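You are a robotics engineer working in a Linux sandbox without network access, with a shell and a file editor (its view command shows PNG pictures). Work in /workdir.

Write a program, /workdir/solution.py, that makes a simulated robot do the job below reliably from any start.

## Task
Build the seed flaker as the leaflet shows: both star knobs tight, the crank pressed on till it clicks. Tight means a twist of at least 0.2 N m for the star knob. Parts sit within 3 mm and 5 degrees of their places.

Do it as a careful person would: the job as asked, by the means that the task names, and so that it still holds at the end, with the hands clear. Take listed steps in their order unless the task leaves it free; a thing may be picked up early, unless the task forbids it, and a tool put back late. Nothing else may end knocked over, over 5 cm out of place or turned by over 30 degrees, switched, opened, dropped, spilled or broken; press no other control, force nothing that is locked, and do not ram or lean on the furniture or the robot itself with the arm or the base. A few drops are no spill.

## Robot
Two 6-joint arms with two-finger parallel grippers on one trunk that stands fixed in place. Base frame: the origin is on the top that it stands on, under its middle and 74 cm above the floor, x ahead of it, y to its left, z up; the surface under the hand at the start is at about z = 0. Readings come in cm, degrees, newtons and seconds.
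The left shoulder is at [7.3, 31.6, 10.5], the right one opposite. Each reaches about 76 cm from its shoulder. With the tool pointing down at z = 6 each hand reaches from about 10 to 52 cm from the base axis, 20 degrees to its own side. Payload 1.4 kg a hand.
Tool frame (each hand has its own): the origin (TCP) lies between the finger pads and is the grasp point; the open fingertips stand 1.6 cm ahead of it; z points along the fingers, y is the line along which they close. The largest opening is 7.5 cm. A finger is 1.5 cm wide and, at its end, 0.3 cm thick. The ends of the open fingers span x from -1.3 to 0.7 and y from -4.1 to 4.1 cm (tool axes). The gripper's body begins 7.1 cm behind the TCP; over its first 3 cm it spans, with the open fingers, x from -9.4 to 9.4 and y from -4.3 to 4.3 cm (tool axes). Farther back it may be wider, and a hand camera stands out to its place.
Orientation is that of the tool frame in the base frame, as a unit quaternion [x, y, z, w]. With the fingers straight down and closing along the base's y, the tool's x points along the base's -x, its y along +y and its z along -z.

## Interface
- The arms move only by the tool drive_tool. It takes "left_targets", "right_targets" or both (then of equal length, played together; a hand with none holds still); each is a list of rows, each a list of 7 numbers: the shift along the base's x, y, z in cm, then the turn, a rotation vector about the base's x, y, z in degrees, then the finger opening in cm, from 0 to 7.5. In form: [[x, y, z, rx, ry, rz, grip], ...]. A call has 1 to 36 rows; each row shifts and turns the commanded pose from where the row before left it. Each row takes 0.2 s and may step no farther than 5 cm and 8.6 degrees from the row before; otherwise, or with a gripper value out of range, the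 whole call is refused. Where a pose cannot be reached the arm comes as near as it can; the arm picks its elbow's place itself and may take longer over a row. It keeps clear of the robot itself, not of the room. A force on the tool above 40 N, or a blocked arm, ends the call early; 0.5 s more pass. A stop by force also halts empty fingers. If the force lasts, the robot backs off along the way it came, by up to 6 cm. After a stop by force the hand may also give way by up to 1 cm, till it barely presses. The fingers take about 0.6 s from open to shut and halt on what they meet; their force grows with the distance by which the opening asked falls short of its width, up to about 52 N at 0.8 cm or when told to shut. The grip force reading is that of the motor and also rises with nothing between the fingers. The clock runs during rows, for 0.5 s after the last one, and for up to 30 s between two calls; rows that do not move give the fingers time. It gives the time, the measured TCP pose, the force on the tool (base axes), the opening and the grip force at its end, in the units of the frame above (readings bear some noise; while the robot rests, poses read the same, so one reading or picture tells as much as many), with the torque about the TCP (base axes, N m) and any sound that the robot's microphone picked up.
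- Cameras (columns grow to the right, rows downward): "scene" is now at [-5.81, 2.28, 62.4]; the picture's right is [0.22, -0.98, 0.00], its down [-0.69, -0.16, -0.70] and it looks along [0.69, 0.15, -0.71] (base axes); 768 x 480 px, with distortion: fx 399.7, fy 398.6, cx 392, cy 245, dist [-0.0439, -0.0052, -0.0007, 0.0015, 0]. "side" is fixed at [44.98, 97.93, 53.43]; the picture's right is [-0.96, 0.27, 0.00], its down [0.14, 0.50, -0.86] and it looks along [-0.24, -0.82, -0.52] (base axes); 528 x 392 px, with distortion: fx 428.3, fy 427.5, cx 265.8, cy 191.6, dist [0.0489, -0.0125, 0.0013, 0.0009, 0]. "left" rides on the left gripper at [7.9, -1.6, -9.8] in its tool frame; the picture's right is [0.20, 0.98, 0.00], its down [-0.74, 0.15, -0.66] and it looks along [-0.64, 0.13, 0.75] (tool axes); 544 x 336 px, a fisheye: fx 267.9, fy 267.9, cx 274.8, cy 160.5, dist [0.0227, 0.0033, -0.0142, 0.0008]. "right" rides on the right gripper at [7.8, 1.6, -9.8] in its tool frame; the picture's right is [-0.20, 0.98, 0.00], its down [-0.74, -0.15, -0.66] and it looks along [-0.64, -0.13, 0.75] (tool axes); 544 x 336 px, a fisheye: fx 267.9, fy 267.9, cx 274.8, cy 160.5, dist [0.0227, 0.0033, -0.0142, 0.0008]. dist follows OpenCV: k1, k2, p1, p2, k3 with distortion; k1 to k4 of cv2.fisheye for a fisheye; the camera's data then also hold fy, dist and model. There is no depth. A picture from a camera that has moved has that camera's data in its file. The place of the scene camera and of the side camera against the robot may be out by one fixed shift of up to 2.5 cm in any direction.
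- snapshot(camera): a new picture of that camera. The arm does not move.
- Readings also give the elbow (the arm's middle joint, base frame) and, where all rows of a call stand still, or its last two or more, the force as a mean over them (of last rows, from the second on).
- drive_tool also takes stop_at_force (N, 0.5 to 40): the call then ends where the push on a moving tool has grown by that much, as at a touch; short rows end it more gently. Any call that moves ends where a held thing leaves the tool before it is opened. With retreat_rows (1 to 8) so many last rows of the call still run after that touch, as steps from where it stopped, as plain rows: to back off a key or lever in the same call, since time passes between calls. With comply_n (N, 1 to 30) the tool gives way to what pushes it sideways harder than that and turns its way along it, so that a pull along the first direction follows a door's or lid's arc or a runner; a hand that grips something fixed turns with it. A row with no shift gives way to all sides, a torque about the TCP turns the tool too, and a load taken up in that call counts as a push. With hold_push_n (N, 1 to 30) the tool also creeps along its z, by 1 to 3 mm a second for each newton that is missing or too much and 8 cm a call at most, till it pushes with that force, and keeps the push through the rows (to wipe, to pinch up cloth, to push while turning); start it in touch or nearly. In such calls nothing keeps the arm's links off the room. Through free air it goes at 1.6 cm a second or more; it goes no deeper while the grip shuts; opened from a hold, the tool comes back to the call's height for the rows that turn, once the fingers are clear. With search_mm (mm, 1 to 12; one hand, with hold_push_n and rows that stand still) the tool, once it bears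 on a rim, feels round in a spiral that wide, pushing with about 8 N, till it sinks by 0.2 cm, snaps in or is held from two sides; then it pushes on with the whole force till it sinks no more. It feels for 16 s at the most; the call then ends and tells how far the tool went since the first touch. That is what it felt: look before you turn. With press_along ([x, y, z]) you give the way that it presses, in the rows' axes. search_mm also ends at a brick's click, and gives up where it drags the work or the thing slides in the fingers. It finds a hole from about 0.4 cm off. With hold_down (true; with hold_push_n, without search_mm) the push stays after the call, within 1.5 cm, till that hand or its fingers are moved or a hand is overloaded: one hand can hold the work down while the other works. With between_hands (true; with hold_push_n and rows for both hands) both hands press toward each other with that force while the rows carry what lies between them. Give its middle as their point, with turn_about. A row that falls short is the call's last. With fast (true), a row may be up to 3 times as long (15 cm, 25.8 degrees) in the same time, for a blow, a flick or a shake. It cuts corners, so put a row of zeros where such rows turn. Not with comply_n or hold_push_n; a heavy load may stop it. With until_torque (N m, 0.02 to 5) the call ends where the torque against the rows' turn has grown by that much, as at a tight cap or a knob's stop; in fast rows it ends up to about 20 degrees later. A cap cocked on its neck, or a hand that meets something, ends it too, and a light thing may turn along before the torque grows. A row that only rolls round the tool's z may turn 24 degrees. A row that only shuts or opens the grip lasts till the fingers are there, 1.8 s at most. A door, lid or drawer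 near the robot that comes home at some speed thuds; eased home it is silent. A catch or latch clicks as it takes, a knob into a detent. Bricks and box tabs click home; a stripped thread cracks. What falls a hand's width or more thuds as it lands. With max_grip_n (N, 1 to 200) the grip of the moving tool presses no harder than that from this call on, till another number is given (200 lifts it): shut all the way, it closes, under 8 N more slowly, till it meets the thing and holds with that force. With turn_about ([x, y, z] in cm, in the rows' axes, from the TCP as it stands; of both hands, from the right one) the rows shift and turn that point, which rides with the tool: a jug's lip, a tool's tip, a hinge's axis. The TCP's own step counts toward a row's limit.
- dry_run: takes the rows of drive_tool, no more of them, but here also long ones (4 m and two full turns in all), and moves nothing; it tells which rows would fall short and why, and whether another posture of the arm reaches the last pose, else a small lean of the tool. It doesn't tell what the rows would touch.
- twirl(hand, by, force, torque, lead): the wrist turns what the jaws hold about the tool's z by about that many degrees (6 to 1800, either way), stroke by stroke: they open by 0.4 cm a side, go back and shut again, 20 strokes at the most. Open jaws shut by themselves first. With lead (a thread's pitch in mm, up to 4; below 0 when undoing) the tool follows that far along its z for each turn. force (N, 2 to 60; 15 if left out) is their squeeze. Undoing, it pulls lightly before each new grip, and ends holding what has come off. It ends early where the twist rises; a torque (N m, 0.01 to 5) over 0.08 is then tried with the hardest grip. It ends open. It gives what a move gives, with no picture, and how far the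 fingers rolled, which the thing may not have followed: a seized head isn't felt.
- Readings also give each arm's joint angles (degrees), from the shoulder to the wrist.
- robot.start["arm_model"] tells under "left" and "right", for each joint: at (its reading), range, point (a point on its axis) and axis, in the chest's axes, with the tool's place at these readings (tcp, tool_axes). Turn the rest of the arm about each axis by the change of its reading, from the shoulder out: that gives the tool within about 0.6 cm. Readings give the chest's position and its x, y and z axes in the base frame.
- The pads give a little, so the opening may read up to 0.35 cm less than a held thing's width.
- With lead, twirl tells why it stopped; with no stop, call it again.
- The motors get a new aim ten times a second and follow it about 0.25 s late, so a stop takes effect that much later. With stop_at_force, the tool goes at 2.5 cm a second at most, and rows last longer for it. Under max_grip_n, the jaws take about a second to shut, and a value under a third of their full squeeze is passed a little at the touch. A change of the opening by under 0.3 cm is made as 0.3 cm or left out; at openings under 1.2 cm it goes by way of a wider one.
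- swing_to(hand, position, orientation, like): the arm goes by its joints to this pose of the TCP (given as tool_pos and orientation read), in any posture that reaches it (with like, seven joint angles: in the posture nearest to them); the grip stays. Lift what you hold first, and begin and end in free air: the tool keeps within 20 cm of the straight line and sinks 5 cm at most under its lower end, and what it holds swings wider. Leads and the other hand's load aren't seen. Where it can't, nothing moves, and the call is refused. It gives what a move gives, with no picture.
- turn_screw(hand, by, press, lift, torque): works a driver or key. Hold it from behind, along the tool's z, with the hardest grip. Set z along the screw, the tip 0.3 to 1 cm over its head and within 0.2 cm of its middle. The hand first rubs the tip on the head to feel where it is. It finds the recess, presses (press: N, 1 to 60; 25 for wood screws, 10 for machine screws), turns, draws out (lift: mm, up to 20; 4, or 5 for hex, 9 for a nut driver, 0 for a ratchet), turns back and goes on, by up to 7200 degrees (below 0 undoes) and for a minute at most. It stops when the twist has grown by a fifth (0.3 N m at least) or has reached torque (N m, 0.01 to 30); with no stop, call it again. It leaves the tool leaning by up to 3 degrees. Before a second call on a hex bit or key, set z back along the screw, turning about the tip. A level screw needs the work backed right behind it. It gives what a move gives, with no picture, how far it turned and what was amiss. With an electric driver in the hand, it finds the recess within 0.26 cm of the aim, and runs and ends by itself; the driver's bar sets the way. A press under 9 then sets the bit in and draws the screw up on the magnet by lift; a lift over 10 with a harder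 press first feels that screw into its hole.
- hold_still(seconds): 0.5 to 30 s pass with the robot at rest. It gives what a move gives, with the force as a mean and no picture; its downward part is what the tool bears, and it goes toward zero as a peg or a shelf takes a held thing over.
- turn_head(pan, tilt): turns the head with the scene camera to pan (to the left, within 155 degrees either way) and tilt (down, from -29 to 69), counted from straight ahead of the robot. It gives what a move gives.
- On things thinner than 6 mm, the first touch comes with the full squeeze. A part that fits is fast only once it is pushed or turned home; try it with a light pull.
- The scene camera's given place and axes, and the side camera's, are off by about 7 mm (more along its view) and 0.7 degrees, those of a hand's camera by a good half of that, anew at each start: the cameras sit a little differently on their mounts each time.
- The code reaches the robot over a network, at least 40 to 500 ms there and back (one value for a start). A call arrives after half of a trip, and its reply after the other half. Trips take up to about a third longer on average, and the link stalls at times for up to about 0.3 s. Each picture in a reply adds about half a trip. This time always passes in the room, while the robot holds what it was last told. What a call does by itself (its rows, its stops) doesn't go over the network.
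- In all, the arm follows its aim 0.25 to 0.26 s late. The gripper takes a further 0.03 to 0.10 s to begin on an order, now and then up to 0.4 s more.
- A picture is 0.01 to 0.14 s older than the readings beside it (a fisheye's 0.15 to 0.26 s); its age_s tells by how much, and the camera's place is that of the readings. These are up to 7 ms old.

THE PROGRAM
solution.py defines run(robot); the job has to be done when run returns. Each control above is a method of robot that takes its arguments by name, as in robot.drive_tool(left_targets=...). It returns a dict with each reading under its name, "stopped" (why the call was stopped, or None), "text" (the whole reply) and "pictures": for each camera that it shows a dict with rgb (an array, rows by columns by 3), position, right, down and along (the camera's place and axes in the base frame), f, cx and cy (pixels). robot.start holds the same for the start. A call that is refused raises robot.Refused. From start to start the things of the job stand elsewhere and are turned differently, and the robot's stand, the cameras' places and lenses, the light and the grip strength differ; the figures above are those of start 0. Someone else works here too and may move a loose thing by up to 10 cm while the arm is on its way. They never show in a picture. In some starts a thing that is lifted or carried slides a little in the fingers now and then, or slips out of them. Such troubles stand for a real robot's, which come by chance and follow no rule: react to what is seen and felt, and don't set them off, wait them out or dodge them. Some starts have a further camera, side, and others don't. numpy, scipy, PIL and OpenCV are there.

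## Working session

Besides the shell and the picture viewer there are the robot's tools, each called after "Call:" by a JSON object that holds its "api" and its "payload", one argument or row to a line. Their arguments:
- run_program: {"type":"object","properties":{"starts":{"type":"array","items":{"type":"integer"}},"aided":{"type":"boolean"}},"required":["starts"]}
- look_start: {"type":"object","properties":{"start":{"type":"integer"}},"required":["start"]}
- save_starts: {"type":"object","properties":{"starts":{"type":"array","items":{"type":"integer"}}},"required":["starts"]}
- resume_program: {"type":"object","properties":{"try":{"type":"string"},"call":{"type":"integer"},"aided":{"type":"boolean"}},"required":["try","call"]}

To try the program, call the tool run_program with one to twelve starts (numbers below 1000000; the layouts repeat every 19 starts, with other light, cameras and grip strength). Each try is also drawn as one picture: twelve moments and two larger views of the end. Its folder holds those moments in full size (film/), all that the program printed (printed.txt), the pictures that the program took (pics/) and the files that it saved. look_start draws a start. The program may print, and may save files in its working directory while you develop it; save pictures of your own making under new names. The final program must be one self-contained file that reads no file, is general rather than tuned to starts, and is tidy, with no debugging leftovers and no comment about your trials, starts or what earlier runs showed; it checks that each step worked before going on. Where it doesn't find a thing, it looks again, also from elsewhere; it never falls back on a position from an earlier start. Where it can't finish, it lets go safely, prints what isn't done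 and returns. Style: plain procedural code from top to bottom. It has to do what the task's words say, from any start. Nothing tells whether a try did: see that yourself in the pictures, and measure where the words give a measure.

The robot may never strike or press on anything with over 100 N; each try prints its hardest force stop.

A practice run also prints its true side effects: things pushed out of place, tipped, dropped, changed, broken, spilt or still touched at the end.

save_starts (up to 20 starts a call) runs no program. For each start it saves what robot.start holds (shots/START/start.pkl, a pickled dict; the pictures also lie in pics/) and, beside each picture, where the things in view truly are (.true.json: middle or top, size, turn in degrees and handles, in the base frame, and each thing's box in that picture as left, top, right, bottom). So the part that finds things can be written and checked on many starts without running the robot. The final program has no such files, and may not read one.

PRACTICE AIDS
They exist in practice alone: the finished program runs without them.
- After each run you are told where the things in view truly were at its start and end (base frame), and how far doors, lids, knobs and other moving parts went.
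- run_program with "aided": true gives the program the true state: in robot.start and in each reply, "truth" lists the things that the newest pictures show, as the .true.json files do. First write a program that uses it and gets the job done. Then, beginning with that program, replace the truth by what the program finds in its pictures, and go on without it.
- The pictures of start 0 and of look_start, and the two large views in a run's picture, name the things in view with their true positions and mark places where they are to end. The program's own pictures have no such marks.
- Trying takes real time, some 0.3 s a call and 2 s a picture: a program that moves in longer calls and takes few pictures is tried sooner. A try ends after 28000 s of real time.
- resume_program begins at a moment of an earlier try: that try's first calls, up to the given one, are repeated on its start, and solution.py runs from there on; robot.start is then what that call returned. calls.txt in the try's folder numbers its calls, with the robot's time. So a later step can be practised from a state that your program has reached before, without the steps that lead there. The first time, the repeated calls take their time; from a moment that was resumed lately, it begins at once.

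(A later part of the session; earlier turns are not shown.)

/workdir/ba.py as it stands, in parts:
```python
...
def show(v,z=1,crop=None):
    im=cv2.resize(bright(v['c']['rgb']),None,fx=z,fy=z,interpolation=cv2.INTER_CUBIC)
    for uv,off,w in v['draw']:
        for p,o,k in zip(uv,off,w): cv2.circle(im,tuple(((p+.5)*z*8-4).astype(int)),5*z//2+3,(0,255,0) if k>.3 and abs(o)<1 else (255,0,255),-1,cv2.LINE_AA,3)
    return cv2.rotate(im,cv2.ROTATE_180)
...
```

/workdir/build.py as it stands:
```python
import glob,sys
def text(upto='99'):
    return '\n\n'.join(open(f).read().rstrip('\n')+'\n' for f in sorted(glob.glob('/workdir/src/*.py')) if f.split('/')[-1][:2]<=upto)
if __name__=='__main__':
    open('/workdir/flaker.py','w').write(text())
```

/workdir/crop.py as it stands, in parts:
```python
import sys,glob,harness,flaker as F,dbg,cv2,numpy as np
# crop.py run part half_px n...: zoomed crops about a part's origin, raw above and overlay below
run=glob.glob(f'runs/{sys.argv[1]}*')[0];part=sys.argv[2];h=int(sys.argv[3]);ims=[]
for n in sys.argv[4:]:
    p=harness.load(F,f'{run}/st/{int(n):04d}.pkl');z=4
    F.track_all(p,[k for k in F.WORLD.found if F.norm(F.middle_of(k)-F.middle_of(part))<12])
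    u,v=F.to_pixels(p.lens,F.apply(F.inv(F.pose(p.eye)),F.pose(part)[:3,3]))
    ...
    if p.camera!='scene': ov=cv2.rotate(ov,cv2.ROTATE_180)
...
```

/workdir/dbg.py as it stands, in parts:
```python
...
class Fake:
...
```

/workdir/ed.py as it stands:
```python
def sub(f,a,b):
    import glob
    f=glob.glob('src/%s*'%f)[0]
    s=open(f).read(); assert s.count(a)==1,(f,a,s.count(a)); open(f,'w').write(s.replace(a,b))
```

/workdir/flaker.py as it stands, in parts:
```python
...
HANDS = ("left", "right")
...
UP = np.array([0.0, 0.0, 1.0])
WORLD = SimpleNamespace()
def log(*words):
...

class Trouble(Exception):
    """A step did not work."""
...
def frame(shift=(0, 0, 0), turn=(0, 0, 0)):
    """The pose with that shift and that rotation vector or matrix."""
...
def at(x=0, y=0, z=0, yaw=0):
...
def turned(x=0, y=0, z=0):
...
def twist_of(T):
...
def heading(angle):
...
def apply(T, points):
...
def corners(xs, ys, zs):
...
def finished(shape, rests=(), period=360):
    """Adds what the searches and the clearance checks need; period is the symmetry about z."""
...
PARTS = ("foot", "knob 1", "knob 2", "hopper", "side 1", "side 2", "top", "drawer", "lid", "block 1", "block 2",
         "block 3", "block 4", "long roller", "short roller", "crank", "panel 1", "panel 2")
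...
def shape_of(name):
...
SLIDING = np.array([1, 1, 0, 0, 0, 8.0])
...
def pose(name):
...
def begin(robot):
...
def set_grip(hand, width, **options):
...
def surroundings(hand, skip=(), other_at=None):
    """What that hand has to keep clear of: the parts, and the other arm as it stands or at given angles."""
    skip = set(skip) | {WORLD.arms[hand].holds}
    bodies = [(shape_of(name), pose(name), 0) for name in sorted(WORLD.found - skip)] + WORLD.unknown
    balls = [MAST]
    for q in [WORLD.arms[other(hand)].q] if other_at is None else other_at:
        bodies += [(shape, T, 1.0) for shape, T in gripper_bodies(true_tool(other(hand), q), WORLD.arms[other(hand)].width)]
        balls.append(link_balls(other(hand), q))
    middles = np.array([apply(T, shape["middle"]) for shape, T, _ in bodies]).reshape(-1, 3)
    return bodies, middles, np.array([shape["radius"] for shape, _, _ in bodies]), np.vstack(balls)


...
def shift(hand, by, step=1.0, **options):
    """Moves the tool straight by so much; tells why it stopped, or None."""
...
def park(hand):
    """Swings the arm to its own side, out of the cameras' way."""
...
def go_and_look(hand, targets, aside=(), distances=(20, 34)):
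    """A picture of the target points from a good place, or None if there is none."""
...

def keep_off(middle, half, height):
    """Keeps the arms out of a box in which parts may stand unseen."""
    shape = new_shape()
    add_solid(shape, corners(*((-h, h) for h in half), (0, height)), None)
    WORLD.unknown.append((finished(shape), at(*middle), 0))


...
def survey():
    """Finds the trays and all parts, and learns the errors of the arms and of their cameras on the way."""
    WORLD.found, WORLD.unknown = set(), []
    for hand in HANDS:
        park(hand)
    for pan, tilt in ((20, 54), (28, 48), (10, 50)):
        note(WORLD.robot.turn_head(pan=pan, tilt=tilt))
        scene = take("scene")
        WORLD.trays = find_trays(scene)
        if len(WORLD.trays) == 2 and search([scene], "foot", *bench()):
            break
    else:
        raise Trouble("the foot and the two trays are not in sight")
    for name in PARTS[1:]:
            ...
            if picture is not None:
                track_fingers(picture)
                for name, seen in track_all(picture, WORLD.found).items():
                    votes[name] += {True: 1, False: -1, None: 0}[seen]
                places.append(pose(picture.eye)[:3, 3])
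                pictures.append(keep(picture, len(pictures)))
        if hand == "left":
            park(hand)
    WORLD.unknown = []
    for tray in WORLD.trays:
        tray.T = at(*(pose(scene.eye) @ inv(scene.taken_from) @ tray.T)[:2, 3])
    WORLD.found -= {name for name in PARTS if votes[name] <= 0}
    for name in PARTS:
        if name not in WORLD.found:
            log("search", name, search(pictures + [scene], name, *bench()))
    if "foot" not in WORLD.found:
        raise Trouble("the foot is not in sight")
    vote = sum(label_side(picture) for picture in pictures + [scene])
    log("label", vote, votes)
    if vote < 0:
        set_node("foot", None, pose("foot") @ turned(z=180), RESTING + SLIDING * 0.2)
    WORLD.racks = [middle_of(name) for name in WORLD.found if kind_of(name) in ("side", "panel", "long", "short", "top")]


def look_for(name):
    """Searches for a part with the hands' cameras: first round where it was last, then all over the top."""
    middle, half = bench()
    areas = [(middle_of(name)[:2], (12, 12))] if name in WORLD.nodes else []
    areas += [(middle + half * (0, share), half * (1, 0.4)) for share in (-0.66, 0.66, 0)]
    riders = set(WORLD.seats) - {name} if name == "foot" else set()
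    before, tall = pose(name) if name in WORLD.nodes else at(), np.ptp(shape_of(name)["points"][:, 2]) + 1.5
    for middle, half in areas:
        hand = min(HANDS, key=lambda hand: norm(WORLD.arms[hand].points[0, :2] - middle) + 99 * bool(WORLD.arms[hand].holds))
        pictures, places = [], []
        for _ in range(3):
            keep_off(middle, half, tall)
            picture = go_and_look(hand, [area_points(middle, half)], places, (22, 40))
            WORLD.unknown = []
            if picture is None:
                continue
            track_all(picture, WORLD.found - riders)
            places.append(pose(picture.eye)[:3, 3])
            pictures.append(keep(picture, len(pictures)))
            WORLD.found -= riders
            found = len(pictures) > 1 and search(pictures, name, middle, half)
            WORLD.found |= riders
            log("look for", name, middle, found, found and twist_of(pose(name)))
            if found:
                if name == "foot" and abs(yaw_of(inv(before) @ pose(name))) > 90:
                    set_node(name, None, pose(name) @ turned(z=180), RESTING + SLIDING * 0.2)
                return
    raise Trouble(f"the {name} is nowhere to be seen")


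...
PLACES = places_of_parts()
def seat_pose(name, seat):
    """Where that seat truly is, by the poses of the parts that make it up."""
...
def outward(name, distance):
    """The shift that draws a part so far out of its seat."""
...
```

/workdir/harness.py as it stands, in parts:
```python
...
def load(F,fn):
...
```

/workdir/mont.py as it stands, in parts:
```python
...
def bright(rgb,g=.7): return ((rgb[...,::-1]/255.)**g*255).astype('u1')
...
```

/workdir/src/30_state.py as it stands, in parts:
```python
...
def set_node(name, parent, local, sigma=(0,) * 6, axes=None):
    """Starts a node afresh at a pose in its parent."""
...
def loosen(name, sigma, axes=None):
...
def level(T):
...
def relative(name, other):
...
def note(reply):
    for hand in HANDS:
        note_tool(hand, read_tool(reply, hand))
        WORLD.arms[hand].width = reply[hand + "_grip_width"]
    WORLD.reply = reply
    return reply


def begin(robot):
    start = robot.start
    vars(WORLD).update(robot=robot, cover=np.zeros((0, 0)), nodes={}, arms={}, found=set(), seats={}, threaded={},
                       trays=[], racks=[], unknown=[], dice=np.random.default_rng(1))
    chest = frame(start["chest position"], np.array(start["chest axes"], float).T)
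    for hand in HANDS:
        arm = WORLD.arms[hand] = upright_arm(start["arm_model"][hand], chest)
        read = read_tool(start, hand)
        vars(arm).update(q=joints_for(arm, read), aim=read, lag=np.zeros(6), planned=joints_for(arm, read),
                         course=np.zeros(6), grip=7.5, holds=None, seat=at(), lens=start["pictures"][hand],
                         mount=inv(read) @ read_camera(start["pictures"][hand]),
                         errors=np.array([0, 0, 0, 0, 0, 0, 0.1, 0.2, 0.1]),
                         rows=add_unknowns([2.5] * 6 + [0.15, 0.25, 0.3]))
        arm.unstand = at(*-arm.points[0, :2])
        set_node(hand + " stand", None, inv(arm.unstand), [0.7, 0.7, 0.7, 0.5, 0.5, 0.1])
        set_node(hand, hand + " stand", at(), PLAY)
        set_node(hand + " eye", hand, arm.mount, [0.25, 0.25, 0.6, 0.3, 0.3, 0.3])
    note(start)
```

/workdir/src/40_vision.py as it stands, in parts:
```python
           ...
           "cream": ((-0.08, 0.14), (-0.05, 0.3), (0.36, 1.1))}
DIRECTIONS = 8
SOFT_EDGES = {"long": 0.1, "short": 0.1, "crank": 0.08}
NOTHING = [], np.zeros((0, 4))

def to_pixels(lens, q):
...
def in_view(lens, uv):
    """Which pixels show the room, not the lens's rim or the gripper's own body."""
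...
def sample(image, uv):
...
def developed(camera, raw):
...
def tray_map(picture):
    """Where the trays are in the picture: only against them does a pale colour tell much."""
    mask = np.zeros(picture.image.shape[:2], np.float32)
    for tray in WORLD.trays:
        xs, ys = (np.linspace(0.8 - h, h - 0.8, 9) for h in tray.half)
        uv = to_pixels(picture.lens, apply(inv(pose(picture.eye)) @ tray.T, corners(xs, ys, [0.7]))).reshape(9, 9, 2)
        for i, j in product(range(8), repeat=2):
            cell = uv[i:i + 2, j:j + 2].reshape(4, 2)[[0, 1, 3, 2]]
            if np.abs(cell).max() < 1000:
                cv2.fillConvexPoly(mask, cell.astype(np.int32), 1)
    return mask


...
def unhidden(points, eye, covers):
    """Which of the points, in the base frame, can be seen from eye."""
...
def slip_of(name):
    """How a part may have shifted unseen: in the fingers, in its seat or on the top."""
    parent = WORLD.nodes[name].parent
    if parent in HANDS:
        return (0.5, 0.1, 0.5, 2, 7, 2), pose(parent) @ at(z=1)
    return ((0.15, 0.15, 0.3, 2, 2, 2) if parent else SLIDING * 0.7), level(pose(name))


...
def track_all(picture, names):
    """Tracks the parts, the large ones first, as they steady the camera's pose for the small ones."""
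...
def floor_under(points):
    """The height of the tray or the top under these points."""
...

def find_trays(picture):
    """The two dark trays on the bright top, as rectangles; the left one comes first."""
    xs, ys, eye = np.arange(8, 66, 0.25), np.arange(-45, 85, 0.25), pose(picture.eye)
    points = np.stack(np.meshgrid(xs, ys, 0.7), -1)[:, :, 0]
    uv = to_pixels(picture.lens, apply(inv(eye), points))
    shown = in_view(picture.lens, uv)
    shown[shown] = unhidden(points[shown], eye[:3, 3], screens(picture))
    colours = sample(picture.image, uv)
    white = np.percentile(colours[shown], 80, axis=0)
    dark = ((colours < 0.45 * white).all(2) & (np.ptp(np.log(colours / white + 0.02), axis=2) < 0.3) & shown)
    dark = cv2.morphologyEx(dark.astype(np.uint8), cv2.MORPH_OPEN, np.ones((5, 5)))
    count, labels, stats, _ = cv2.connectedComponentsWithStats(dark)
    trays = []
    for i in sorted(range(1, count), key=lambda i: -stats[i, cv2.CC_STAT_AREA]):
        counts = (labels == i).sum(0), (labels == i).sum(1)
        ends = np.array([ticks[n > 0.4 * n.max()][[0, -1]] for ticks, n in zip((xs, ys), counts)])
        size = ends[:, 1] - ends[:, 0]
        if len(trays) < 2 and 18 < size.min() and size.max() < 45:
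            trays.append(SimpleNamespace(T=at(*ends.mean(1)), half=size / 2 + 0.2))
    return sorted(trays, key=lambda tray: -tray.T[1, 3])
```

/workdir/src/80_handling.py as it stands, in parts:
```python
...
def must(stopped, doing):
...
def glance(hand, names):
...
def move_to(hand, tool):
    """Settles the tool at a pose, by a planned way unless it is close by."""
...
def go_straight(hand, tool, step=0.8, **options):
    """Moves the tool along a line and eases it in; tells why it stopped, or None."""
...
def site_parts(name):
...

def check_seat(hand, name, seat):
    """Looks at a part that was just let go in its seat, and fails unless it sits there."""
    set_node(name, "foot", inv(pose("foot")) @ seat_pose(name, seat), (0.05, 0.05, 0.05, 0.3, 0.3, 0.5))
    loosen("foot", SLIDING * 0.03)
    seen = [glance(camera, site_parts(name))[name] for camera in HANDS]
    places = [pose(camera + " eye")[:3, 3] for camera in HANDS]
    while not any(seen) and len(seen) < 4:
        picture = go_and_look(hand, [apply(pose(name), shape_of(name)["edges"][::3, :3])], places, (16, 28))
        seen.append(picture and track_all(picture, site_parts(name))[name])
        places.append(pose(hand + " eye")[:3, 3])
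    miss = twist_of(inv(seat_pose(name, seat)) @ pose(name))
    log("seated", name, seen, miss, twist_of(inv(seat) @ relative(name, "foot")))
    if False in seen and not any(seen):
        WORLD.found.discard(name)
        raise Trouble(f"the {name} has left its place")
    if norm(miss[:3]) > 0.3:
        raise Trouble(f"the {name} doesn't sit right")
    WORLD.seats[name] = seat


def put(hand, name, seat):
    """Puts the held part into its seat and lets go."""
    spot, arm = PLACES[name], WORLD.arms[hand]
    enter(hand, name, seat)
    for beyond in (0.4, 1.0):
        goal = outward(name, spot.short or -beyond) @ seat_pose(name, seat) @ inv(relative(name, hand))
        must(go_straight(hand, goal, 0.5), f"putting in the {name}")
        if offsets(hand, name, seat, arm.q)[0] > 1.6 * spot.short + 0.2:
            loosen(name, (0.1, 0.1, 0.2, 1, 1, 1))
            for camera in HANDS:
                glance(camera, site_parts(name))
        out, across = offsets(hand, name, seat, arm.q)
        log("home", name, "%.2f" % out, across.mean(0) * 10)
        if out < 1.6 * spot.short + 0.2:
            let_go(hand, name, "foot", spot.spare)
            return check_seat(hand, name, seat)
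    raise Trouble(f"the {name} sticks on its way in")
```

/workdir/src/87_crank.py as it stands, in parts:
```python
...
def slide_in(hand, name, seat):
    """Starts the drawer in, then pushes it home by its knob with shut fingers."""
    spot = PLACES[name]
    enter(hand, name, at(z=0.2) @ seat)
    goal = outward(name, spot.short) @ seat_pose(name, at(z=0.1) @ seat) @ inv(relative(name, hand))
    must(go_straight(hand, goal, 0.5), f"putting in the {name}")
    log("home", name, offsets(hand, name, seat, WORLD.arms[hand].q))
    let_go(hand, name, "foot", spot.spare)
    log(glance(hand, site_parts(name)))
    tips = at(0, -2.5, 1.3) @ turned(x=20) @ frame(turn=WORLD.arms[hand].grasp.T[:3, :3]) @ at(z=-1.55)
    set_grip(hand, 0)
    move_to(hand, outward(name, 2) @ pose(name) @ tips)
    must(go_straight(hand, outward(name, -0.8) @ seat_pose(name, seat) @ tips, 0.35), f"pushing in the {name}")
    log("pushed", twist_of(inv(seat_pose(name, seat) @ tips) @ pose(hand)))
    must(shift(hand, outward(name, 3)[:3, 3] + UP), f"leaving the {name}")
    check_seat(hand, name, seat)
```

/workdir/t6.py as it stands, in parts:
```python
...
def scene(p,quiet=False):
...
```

View /workdir/runs/034_start1/film.png

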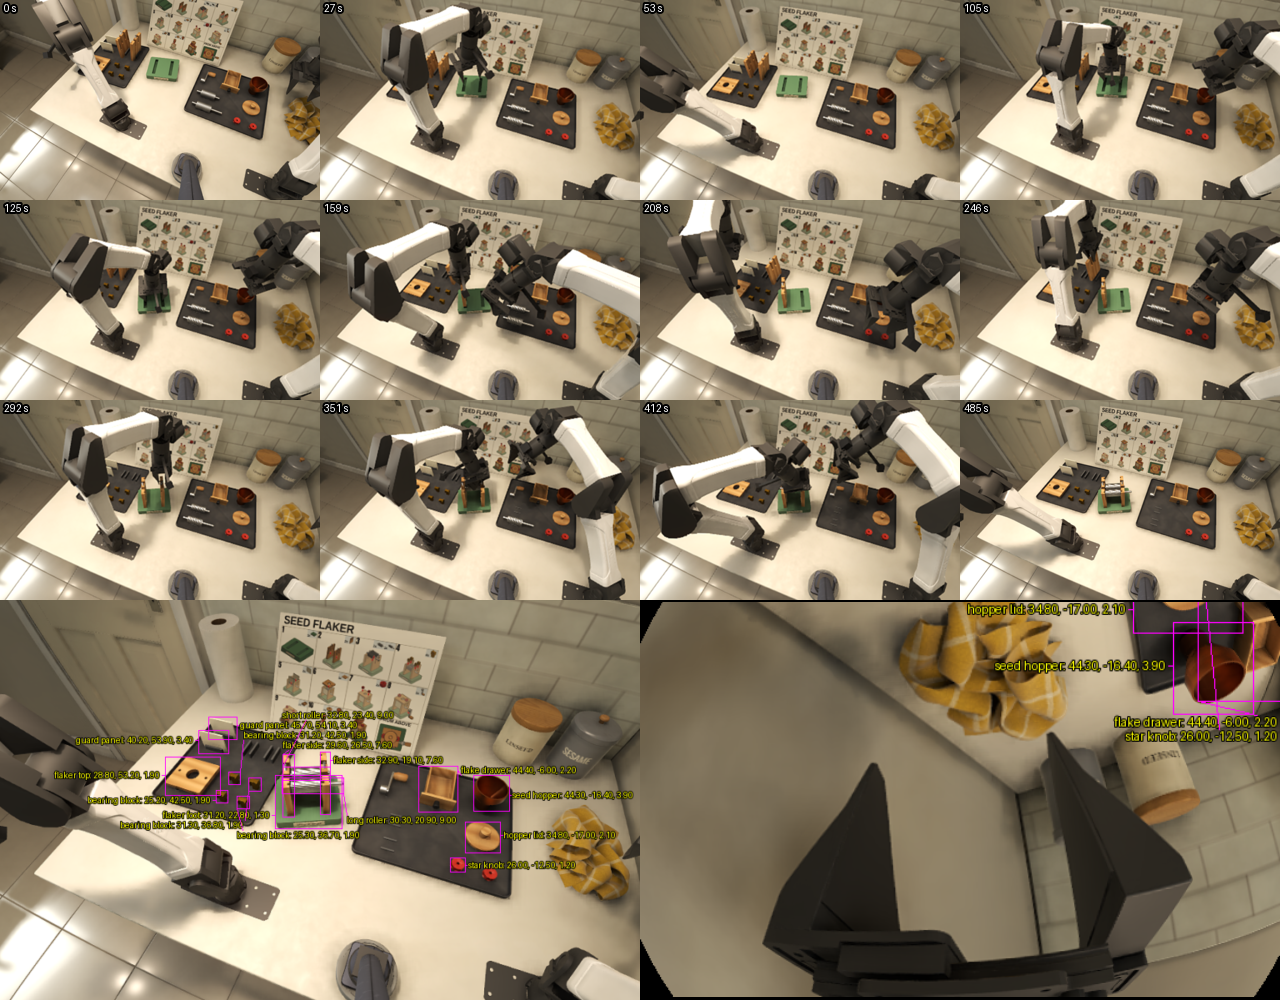

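```bash
cd /workdir && python3 - <<'E'
import re
f='src/40_vision.py';s=open(f).read()
i=s.index('def find_trays')
s=s[:i]+'''def find_trays(picture):
    """The two dark trays on the bright top, the left one first; none if one of them doesn't show."""
    xs, ys, eye = np.arange(0, 72, 0.25), np.arange(-50, 90, 0.25), pose(picture.eye)
    points = np.stack(np.meshgrid(xs, ys, 0.7), -1)[:, :, 0]
    uv = to_pixels(picture.lens, apply(inv(eye), points))
    shown = in_view(picture.lens, uv)
    shown[shown] = unhidden(points[shown], eye[:3, 3], (picture.robot[1], picture.robot[2]))
    colours = sample(picture.image, uv)
    colours /= np.percentile(colours[shown], 80, axis=0)
    grey = np.ptp(np.log(colours + 0.02), axis=2) < 0.35
    dark = (np.clip((0.52 - colours.mean(2)) / 0.15, -1, 1) * (grey & shown)).astype(np.float32)
    around = np.stack(np.meshgrid(*[np.arange(-22, 22.1, 0.25)] * 2, 0), -1)[:, :, 0]
    trays = []
    for half, side in zip(TRAY_HALVES, (1, -1)):
        tries = []
        for yaw in range(-20, 21):
            outside = (np.abs(apply(at(yaw=-yaw), around)[..., :2]) - half).max(2)
            rim = -outside * np.exp(-0.5 * outside ** 2)
            merit = cv2.filter2D(dark, -1, rim / np.abs(rim).sum(), borderType=cv2.BORDER_CONSTANT)
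            merit[side * (ys - 20) < 0] = 0
            tries.append((merit.max(), *points.reshape(-1, 3)[merit.argmax(), :2], 0, yaw))
        log("tray", max(tries))
        if max(tries)[0] < 0.3:
            return []
        trays.append(SimpleNamespace(T=at(*max(tries)[1:]), half=half))
    return trays
'''
s=s.replace('DIRECTIONS = 8\n','DIRECTIONS = 8\nTRAY_HALVES = np.array([(15.5, 14.3), (15.5, 16.8)])\n')
open(f,'w').write(s)
E
python3 build.py; cat > t9.py <<'E'
import harness,flaker as F,glob,dbg,time
from flaker import *
ims=[];F.log=lambda *a:print(np.round(a[1],2),end=' ')
def go(p):
    im=dbg.bright(p.lens['rgb']).copy();t=time.time();tr=find_trays(p);print('%.1f'%(time.time()-t))
    for t in tr:
        uv=to_pixels(p.lens,apply(inv(pose(p.eye))@t.T,corners(*[(-h,h) for h in t.half],[.7])[[0,1,3,2]]))
        cv2.polylines(im,[(uv*8).astype(np.int32)],True,(255,0,0),1,cv2.LINE_AA,3)
    ims.append(im[60:420,100:680])
for s in (1,6,14,17):
    fn=sorted(glob.glob('runs/034_start%d/st/*'%s))[0];go(harness.load(F,fn))
for s in range(19):
    begin(dbg.Fake(s));print(s,end=' ');go(developed('scene',WORLD.robot.start['pictures']['scene']))
ims=ims[:4]+ims[6:11]
cv2.imwrite('v/show.jpg',np.vstack([np.hstack(ims[i:i+3]) for i in (0,3,6)]))
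E
python3 t9.py
```

```text
[ 0.66 37.   52.5   0.    4.  ] [ 0.84 39.   -7.    0.    1.  ] 1.7
[ 0.58 32.5  50.25  0.   -2.  ] [ 0.89 32.25 -8.    0.    0.  ] 1.1
[ 0.62 38.5  53.25  0.    0.  ] [ 0.86 38.25 -8.5   0.    0.  ] 1.1
[ 0.61 36.   59.5   0.    0.  ] [ 0.87 36.   -1.75  0.    0.  ] 1.0
0 [ 0.48 38.5  48.    0.    1.  ] [  0.85  39.5  -12.75   0.     0.  ] 2.0
1 [ 0.43 36.75 52.5   0.    3.  ] [ 0.83 38.75 -7.    0.    1.  ] 1.9
2 [ 0.43 35.75 47.75  0.    1.  ] [  0.83  36.25 -13.     0.    -1.  ] 2.0
3 [ 0.44 37.   52.25  0.    2.  ] [ 0.88 37.5  -9.    0.    0.  ] 1.9
4 [ 0.49 37.25 52.    0.    1.  ] [ 0.88 37.75 -8.25  0.    0.  ] 1.8
5 [ 0.42 35.75 48.5   0.    2.  ] [  0.85  35.75 -12.5    0.    -1.  ] 1.2
6 [ 0.38 32.   50.5   0.    0.  ] [ 0.87 32.5  -8.    0.    0.  ] 1.0
7 [ 0.33 37.   55.75  0.    0.  ] [ 0.73 37.25 -7.    0.    0.  ] 1.1
8 [ 0.4  32.75 53.25  0.    6.  ] [ 0.88 34.25 -6.    0.    0.  ] 1.0
9 [ 0.47 38.5  48.25  0.    4.  ] [  0.85  39.5  -12.75   0.     0.  ] 1.1
10 [ 0.4  36.5  47.25  0.    8.  ] [  0.82  38.   -12.25   0.     0.  ] 1.9
11 [ 0.46 36.25 48.    0.    0.  ] [  0.85  37.5  -11.25   0.     0.  ] 2.0
12 [ 0.47 38.5  47.5   0.   -1.  ] [  0.84  39.   -11.     0.     0.  ] 1.8
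13 [ 0.44 37.   48.5   0.    0.  ] [  0.8  36.5 -12.    0.   -1. ] 1.9
14 [ 0.37 38.75 52.75  0.    0.  ] [ 0.83 38.5  -8.5   0.    0.  ] 1.9
15 [ 0.4  31.75 53.5   0.    1.  ] [ 0.86 32.5  -7.    0.    0.  ] 2.0
16 [ 0.46 38.   49.    0.    0.  ] [  0.83  36.75 -13.     0.    -1.  ] 2.0
17 [ 0.35 36.   59.    0.    1.  ] [ 0.87 36.   -1.75  0.    0.  ] 1.7
18 [ 0.32 31.   52.25  0.   -1.  ] [ 0.83 31.75 -5.75  0.    0.  ] 1.0
```

View /workdir/v/show.jpg

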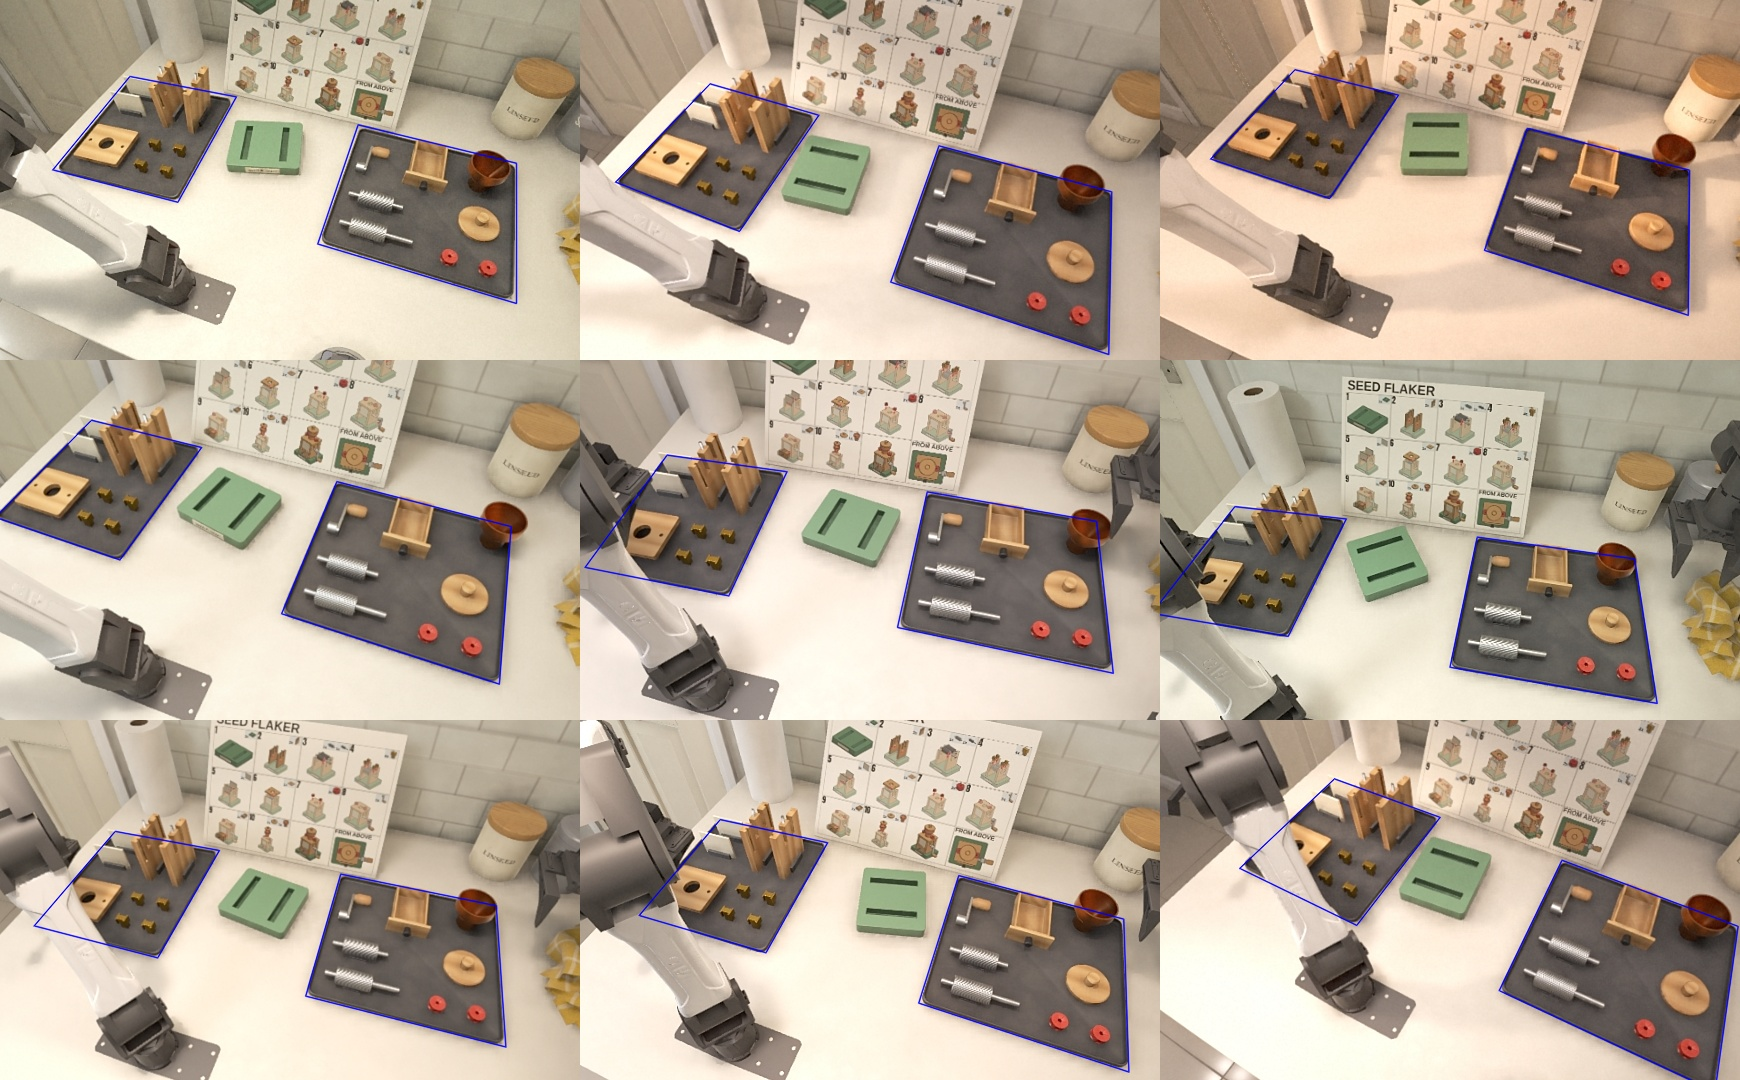

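```bash
cd /workdir && sed -i 's|run=glob.glob(f.runs/{sys.argv\[1\]}\*.)\[0\]|run=sorted(glob.glob(f"runs/{sys.argv[1]}*"),key=len)[0]|' show.py crop.py && cat > lg <<'E'
#!/bin/bash
# usage: lg run [from] [to]
d=$(ls -d /workdir/runs/$1* | awk '{print length, $0}' | sort -n | head -1 | cut -d' ' -f2)
awk -v a=${2:-0} -v b=${3:-99999} '$1>=a && $1<=b' $d/log.txt | sed "s/drive_tool {'\(.\)[a-z]*_targets': /\1/;s/np.True_/Y/g;s/np.False_/N/g" | grep -v "^[0-9]* {" | awk '/^[0-9]+     /{printf " |%s", substr($0,index($0,$2));next}{printf "\n%s",$0}END{print ""}' | sed 's/  */ /g' | cut -c1-${W:-260}
E
sed -i 's#d=$(ls -d runs/$1\*|head -1)#d=$(ls -d runs/$1* | awk '"'"'{print length, $0}'"'"' | sort -n | head -1 | cut -d" " -f2)#' mk; ./lg 034_start1 100 141 | grep -v ' [lr][0-9]*} .*) $'; python3 show.py 034_start1 139 140
```

```text
102 pic left |short roller q0.80 c0.73 s0 a36 |side 1 q0.77 c0.95 s4 a71 |side 2 q0.89 c0.82 s3 a30 
104 pic right |foot q0.87 c0.60 s0 a4 |side 2 q0.82 c0.97 s2 a44 |side 1 q0.77 c0.96 s0 a39 |short roller q0.77 c0.92 s1 a25 
107 pic left |short roller q0.82 c0.76 s1 a36 |side 1 q0.79 c0.92 s12 a70 |side 2 q0.77 c0.75 s6 a27 
108 pic right |foot q0.69 c0.70 s6 a13 |foot wide q0.81 c0.70 s2 a14 |side 2 q0.81 c0.97 s5 a42 |side 1 q0.80 c0.90 s1 a12 |short roller q0.86 c0.93 s3 a22 
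108 line short roller 0.82 [-3.61 -2.04 0. ] [3.61 2.98 1.48] [1. 1. 1. 1. 1. 1.]
109 line short roller 1.20 [-1.33 -1.46 0. ] [1.55 1.68 0.31] [ True True True True True True]
110 line short roller 1.19 [-1.14 -0.62 0. ] [1.14 1.19 0.67] [False True True True False False]
111 line short roller 1.18 [-0.98 -0.55 0. ] [0.98 0.8 0.42] [ True True True True True True]
112 line short roller 1.33 [-0.07 -0.2 0. ] [0.3 0.3 0.18] [False True True True False False]
113 entered short roller 0.76 [0.49 0.99 0. ] [0.79 0.43 0.36 6.78 1.81 2.74]
114 home short roller 0.02 [0.83 0.82 0. ]
117 pic left |side 1 q0.87 c0.60 s2 a64 |short roller q0.82 c0.47 s2 a16 |side 2 q0.81 c0.79 s1 a61 
118 pic right |foot q0.84 c0.62 s0 a14 |side 2 q0.82 c0.98 s9 a40 |side 1 q0.82 c0.80 s0 a14 |short roller q0.76 c0.87 s0 a10 
118 seated short roller [Y, Y] [-0.05 -0.05 0.02 -0. -0.26 0.17] [-0.02 -0.03 0.06 -0. -0.26 -0.1 ]
118 CHECK short roller
118 TIME wall 377 robot 284 cpu 94
121 pic left |long roller q0.90 c0.61 s6 a45 
121 over long roller [ 0.12 0.07 0.14 0.27 0.15 -0.03]
123 at long roller [ 0.05 -0.07 -0.01 0. 0.04 0.13] 3.06
126 pic left |long roller q0.84 c0.84 s2 a43 |foot q0.80 c0.90 s4 a6 |side 1 q0.83 c0.94 s12 a62 |side 2 q0.84 c0.94 s6 a21 
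128 pic right |foot q0.89 c0.62 s5 a10 |side 2 q0.82 c0.98 s1 a27 |long roller q0.79 c0.83 s6 a24 |side 1 q0.77 c0.83 s0 a19 
131 pic left |long roller q0.83 c0.86 s2 a41 |foot q0.85 c0.90 s2 a7 |side 1 q0.82 c0.92 s20 a62 |side 2 q0.80 c0.93 s4 a18 
132 pic right |foot q0.92 c0.54 s1 a11 |side 2 q0.79 c0.98 s3 a40 |long roller q0.73 c0.96 s1 a26 |side 1 q0.70 c0.60 s0 a21 |side 1 wide q0.71 c0.60 s2 a20 
132 line long roller 0.66 [-0.87 -4.1 0. ] [4.18 2.73 2.3 ] [1. 1. 1. 1. 1. 1.]
133 line long roller 1.15 [-2.49 -0.16 0. ] [2.49 1.71 1.03] [ True True True True True True]
134 line long roller 1.10 [-0.72 -0.47 0. ] [0.73 0.61 0.26] [ True True True True True True]
135 entered long roller 0.70 [ 0.4 -0.6 0. ] [0.34 0.31 0.33 6.76 1.44 1.14]
136 home long roller 0.66 [ 0.11 -0.99 0. ]
139 pic left |long roller q0.95 c0.44 s1 a11 |foot q0.85 c0.72 s5 a5 |side 1 q0.84 c0.60 s3 a59 |side 2 q0.84 c0.77 s1 a49 
140 pic right |foot q0.91 c0.68 s0 a11 |side 2 q0.80 c0.98 s9 a38 |side 1 q0.70 c0.60 s0 a27 |side 1 wide q0.71 c0.60 s0 a27 |long roller q0.64 c0.85 s0 a17 |long roller wide q0.81 c0.67 s7 a16 
140 seated long roller [Y, Y] [-0.07 -0.37 -0.19 -0. -1.18 3.02] [-0.1 -0.36 -0.16 -0.01 -1.23 2.91]
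140 TROUBLE the long roller doesn't sit right
140 CHECK t140
```

View /workdir/v/show.jpg

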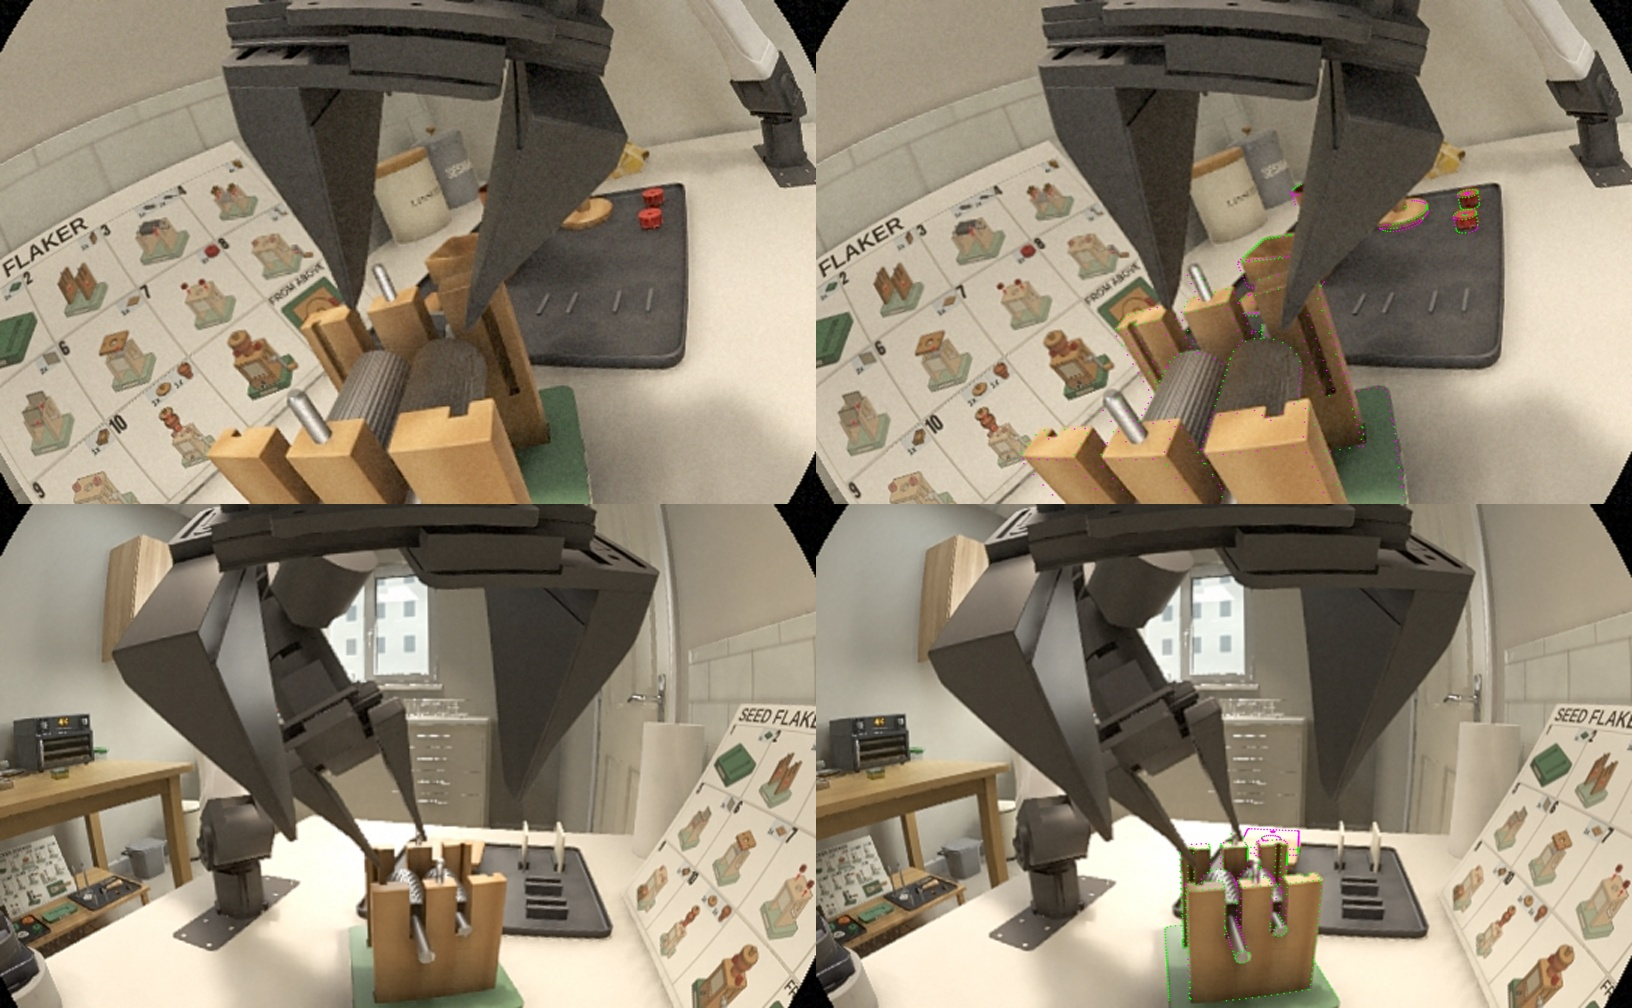

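```bash
cd /workdir && python3 - <<'E'
from ed import sub
sub('40','''    return ((0.15, 0.15, 0.3, 2, 2, 2) if parent else SLIDING * 0.7), level(pose(name))
''','''    if parent == "foot":
        return np.r_[0.06 + 0.3 * np.abs(PLACES[name].way), 1.5, 1.5, 0.7], frame(pose(name)[:3, 3], pose("foot")[:3, :3])
    return SLIDING * 0.7, level(pose(name))
''')
sub('30','unknown=[]','unknown={}')
sub('50','for name in sorted(WORLD.found - skip)] + WORLD.unknown','for name in sorted(WORLD.found - skip)] + list(WORLD.unknown.values())')
sub('60','''def keep_off(middle, half, height):
    """Keeps the arms out of a box in which parts may stand unseen."""''','''def blind_box(middle, half, height):
    """A body that keeps the arms out of a box in which parts may stand unseen."""''')
sub('60','    WORLD.unknown.append((finished(shape), at(*middle), 0))','    return finished(shape), at(*middle), 0')
sub('60','    WORLD.found, WORLD.unknown = set(), []\n    for hand in HANDS:\n        park(hand)\n','    for hand in HANDS:\n        park(hand)\n    WORLD.found = set()\n')
sub('60','''    for tray in WORLD.trays:
        keep_off(tray.T[:2, 3], tray.half, 14.5)
''','''    WORLD.unknown = {hand: blind_box(tray.T[:2, 3], tray.half, 14.5) for hand, tray in zip(HANDS, WORLD.trays)}
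''')
sub('60','''    WORLD.unknown = []
    for tray in WORLD.trays:
        tray.T = at(*(pose(scene.eye) @ inv(scene.taken_from) @ tray.T)[:2, 3])
''','''    WORLD.trays = find_trays(scene) or WORLD.trays
''')
sub('60','''    WORLD.racks = [''','''    for name in PARTS:
        if name not in WORLD.found:
            look_for(name)
    WORLD.unknown = {}
    WORLD.racks = [''')
sub('60','''            keep_off(middle, half, tall)
''','''            WORLD.unknown["search"] = blind_box(middle, half, tall)
''')
sub('60','''            WORLD.unknown = []
''','''            del WORLD.unknown["search"]
''')
sub('90','    WORLD.unknown = []\n','    WORLD.unknown.pop("search", None)\n')
s=open('src/80_handling.py').read()
a=s.index('def check_seat');b=s.index('def put(')
s=s[:a]+'''def push_home(hand, name, seat):
    """Pushes a part that was let go along its way in, with shut fingers."""
    hold = WORLD.arms[hand].grasp.T
    tips = at(z=shape_of(name)["points"][:, 2].max() - (hold @ at(z=1.55))[2, 3]) @ hold
    if name == "drawer":
        tips = at(0, -2.5, 1.3) @ turned(x=20) @ frame(turn=hold[:3, :3]) @ at(z=-1.55)
    set_grip(hand, 0)
    move_to(hand, outward(name, 2) @ pose(name) @ tips)
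    must(go_straight(hand, outward(name, -0.8) @ seat_pose(name, seat) @ tips, 0.35), f"pushing in the {name}")
    log("pushed", twist_of(inv(seat_pose(name, seat) @ tips) @ pose(hand)))
    must(shift(hand, outward(name, 3)[:3, 3] + UP), f"leaving the {name}")


def stands_out(hand, name, seat):
    """How far a part that was let go in its seat is seen to stand out of it."""
    set_node(name, "foot", inv(pose("foot")) @ seat_pose(name, seat), (0.05, 0.05, 0.05, 0.3, 0.3, 0.5))
    loosen("foot", SLIDING * 0.03)
    seen = [glance(camera, site_parts(name))[name] for camera in HANDS]
    places = [pose(camera + " eye")[:3, 3] for camera in HANDS]
    while not any(seen) and len(seen) < 4:
        picture = go_and_look(hand, [apply(pose(name), shape_of(name)["edges"][::3, :3])], places, (16, 28))
        seen.append(picture and track_all(picture, site_parts(name))[name])
        places.append(pose(hand + " eye")[:3, 3])
    log("seated", name, seen, twist_of(inv(seat_pose(name, seat)) @ pose(name)), twist_of(inv(seat) @ relative(name, "foot")))
    if False in seen and not any(seen):
        WORLD.found.discard(name)
        raise Trouble(f"the {name} has left its place")
    return (pose(name) - seat_pose(name, seat))[:3, 3] @ outward(name, 1)[:3, 3]


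def check_seat(hand, name, seat):
    """Makes sure that a part sits home."""
    for attempt in range(3):
        if attempt:
            push_home(hand, name, seat)
        if stands_out(hand, name, seat) < 0.22 + 0.04 * attempt:
            WORLD.seats[name] = seat
            return
    raise Trouble(f"the {name} doesn't sit right")


'''+s[b:]
open('src/80_handling.py','w').write(s)
s=open('src/87_crank.py').read()
a=s.index('    tips = at(0, -2.5');b=s.index('    check_seat(hand, name, seat)')
s=s[:a]+'    push_home(hand, name, seat)\n'+s[b:]
open('src/87_crank.py','w').write(s)
E
sed -i 's/log("tray", max(tries))/log("tray", np.round(max(tries), 2))/' src/40*; python3 build.py; python3 plan_test.py '[7,9,11,13,14,15,16,17,18]'; ./full; free -m
```

```text
7 [  40.   24. -174.] [ 33.  23. -68.] 6 si:l24|si:l22|sh:l15|lo:l37|bl:l10|bl:l16|bl:l9|bl:l15|pa:l10|pa:l12|to:l16|kn:l7|kn*:l10|cr*:l11|dr:r32|ho*:l17|li:l16
9 [39. 22. 95.] [ 29.  15. -87.] 5 si:l24|si:l22|sh:l24|lo:l30|bl:l10|bl:l16|bl:l9|bl:l15|pa:l5|pa:l12|to:l16|kn*:l7|kn*:l10|cr:l36|dr*:l26|ho:r25|li:l23
11 [ 36.  22. -97.] [ 31.  18. -80.] 6 si:l24|si:l14|sh:l15|lo:l37|bl:l10|bl:l16|bl:l9|bl:l8|pa:l5|pa:l12|to:l16|kn:l7|kn*:l10|cr:r28|dr:r22|ho:r19|li:l23
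13 [ 38.  22. 179.] [ 31.  17. -82.] 6 si:l24|si:l22|sh:l15|lo:l30|bl:l10|bl:l16|bl:l9|bl:l15|pa:l5|pa:l12|to:l16|kn*:l7|kn*:l10|cr:l36|dr:r24|ho:r22|li:l23
14 [41. 26. 19.] [ 33.  21. -72.] 5 si:l24|si:l22|sh:l24|lo:l30|bl:l10|bl:l16|bl:l9|bl:l15|pa:l10|pa:l16|to:l16|kn:l7|kn*:l10|cr:r22|dr:r38|ho*:l17|li:l15
15 [ 36.  25. 128.] [ 33.  23. -68.] 5 si:l24|si:l14|sh:l15|lo:l37|bl:l10|bl:l16|bl:l9|bl:l15|pa:l5|pa:l12|to:l16|kn:l7|kn:l10|cr:l36|dr*:l26|ho*:l17|li:l15
16 [  39.   22. -102.] [ 30.  15. -86.] 6 si:l24|si:l22|sh:l24|lo:l30|bl:l10|bl:l16|bl:l9|bl:l8|pa:l5|pa:l12|to:l16|kn:l7|kn*:l10|cr:l36|dr*:l26|ho:r24|li:l23
17 [  39.   31. -102.] [ 34.  29. -56.] 6 si:l32|si:l22|sh:l15|lo:l37|bl:l10|bl:l16|bl:l9|bl:l15|pa:l14|pa:l16|to:l16|kn:l7|kn:l10|cr:l36|dr*:l26|ho*:l17|li:l15
               total        used        free      shared  buff/cache   available
Mem:            3984         347        3457          13         403        3637
Swap:              0           0           0Traceback (most recent call last):
  File "/workdir/plan_test.py", line 20, in <module>
    site=site_pose();sl=next(slides(site),None);set_node('foot',None,site);out=[]
  File "/workdir/flaker.py", line 1960, in site_pose
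    raise Trouble("there is no room between the trays")
flaker.Trouble: there is no room between the trays
```

```bash
cd /workdir && python3 - <<'E'
from ed import sub
sub('85','''    for angle in range(-40, 20):
        site = at(*(base + 28 * heading(angle)), angle - 54)
        if not floor_under(apply(site, corners(np.linspace(-10.5, 10.5, 8), np.linspace(-9, 9, 8), [0]))).any():
''','''    for margin, angle in product((3, 2.5, 2, 1), range(-40, 20)):
        site = at(*(base + 28 * heading(angle)), angle - 54)
        if not floor_under(apply(site, corners(*(np.linspace(-h - margin, h + margin, 8) for h in (7.5, 6)), [0]))).any():
''')
E
python3 build.py; python3 plan_test.py '[18]'; ./full
```

```text
18 [ 36.  24. -70.] [ 33.  24. -67.] 1 si:l15|si:l14|sh:l15|lo:l37|bl:l10|bl:l16|bl:l9|bl:l15|pa:l5|pa:l12|to:l16|kn:l7|kn:l10|cr:l36|dr*:l26|ho:l32|li:l15
```

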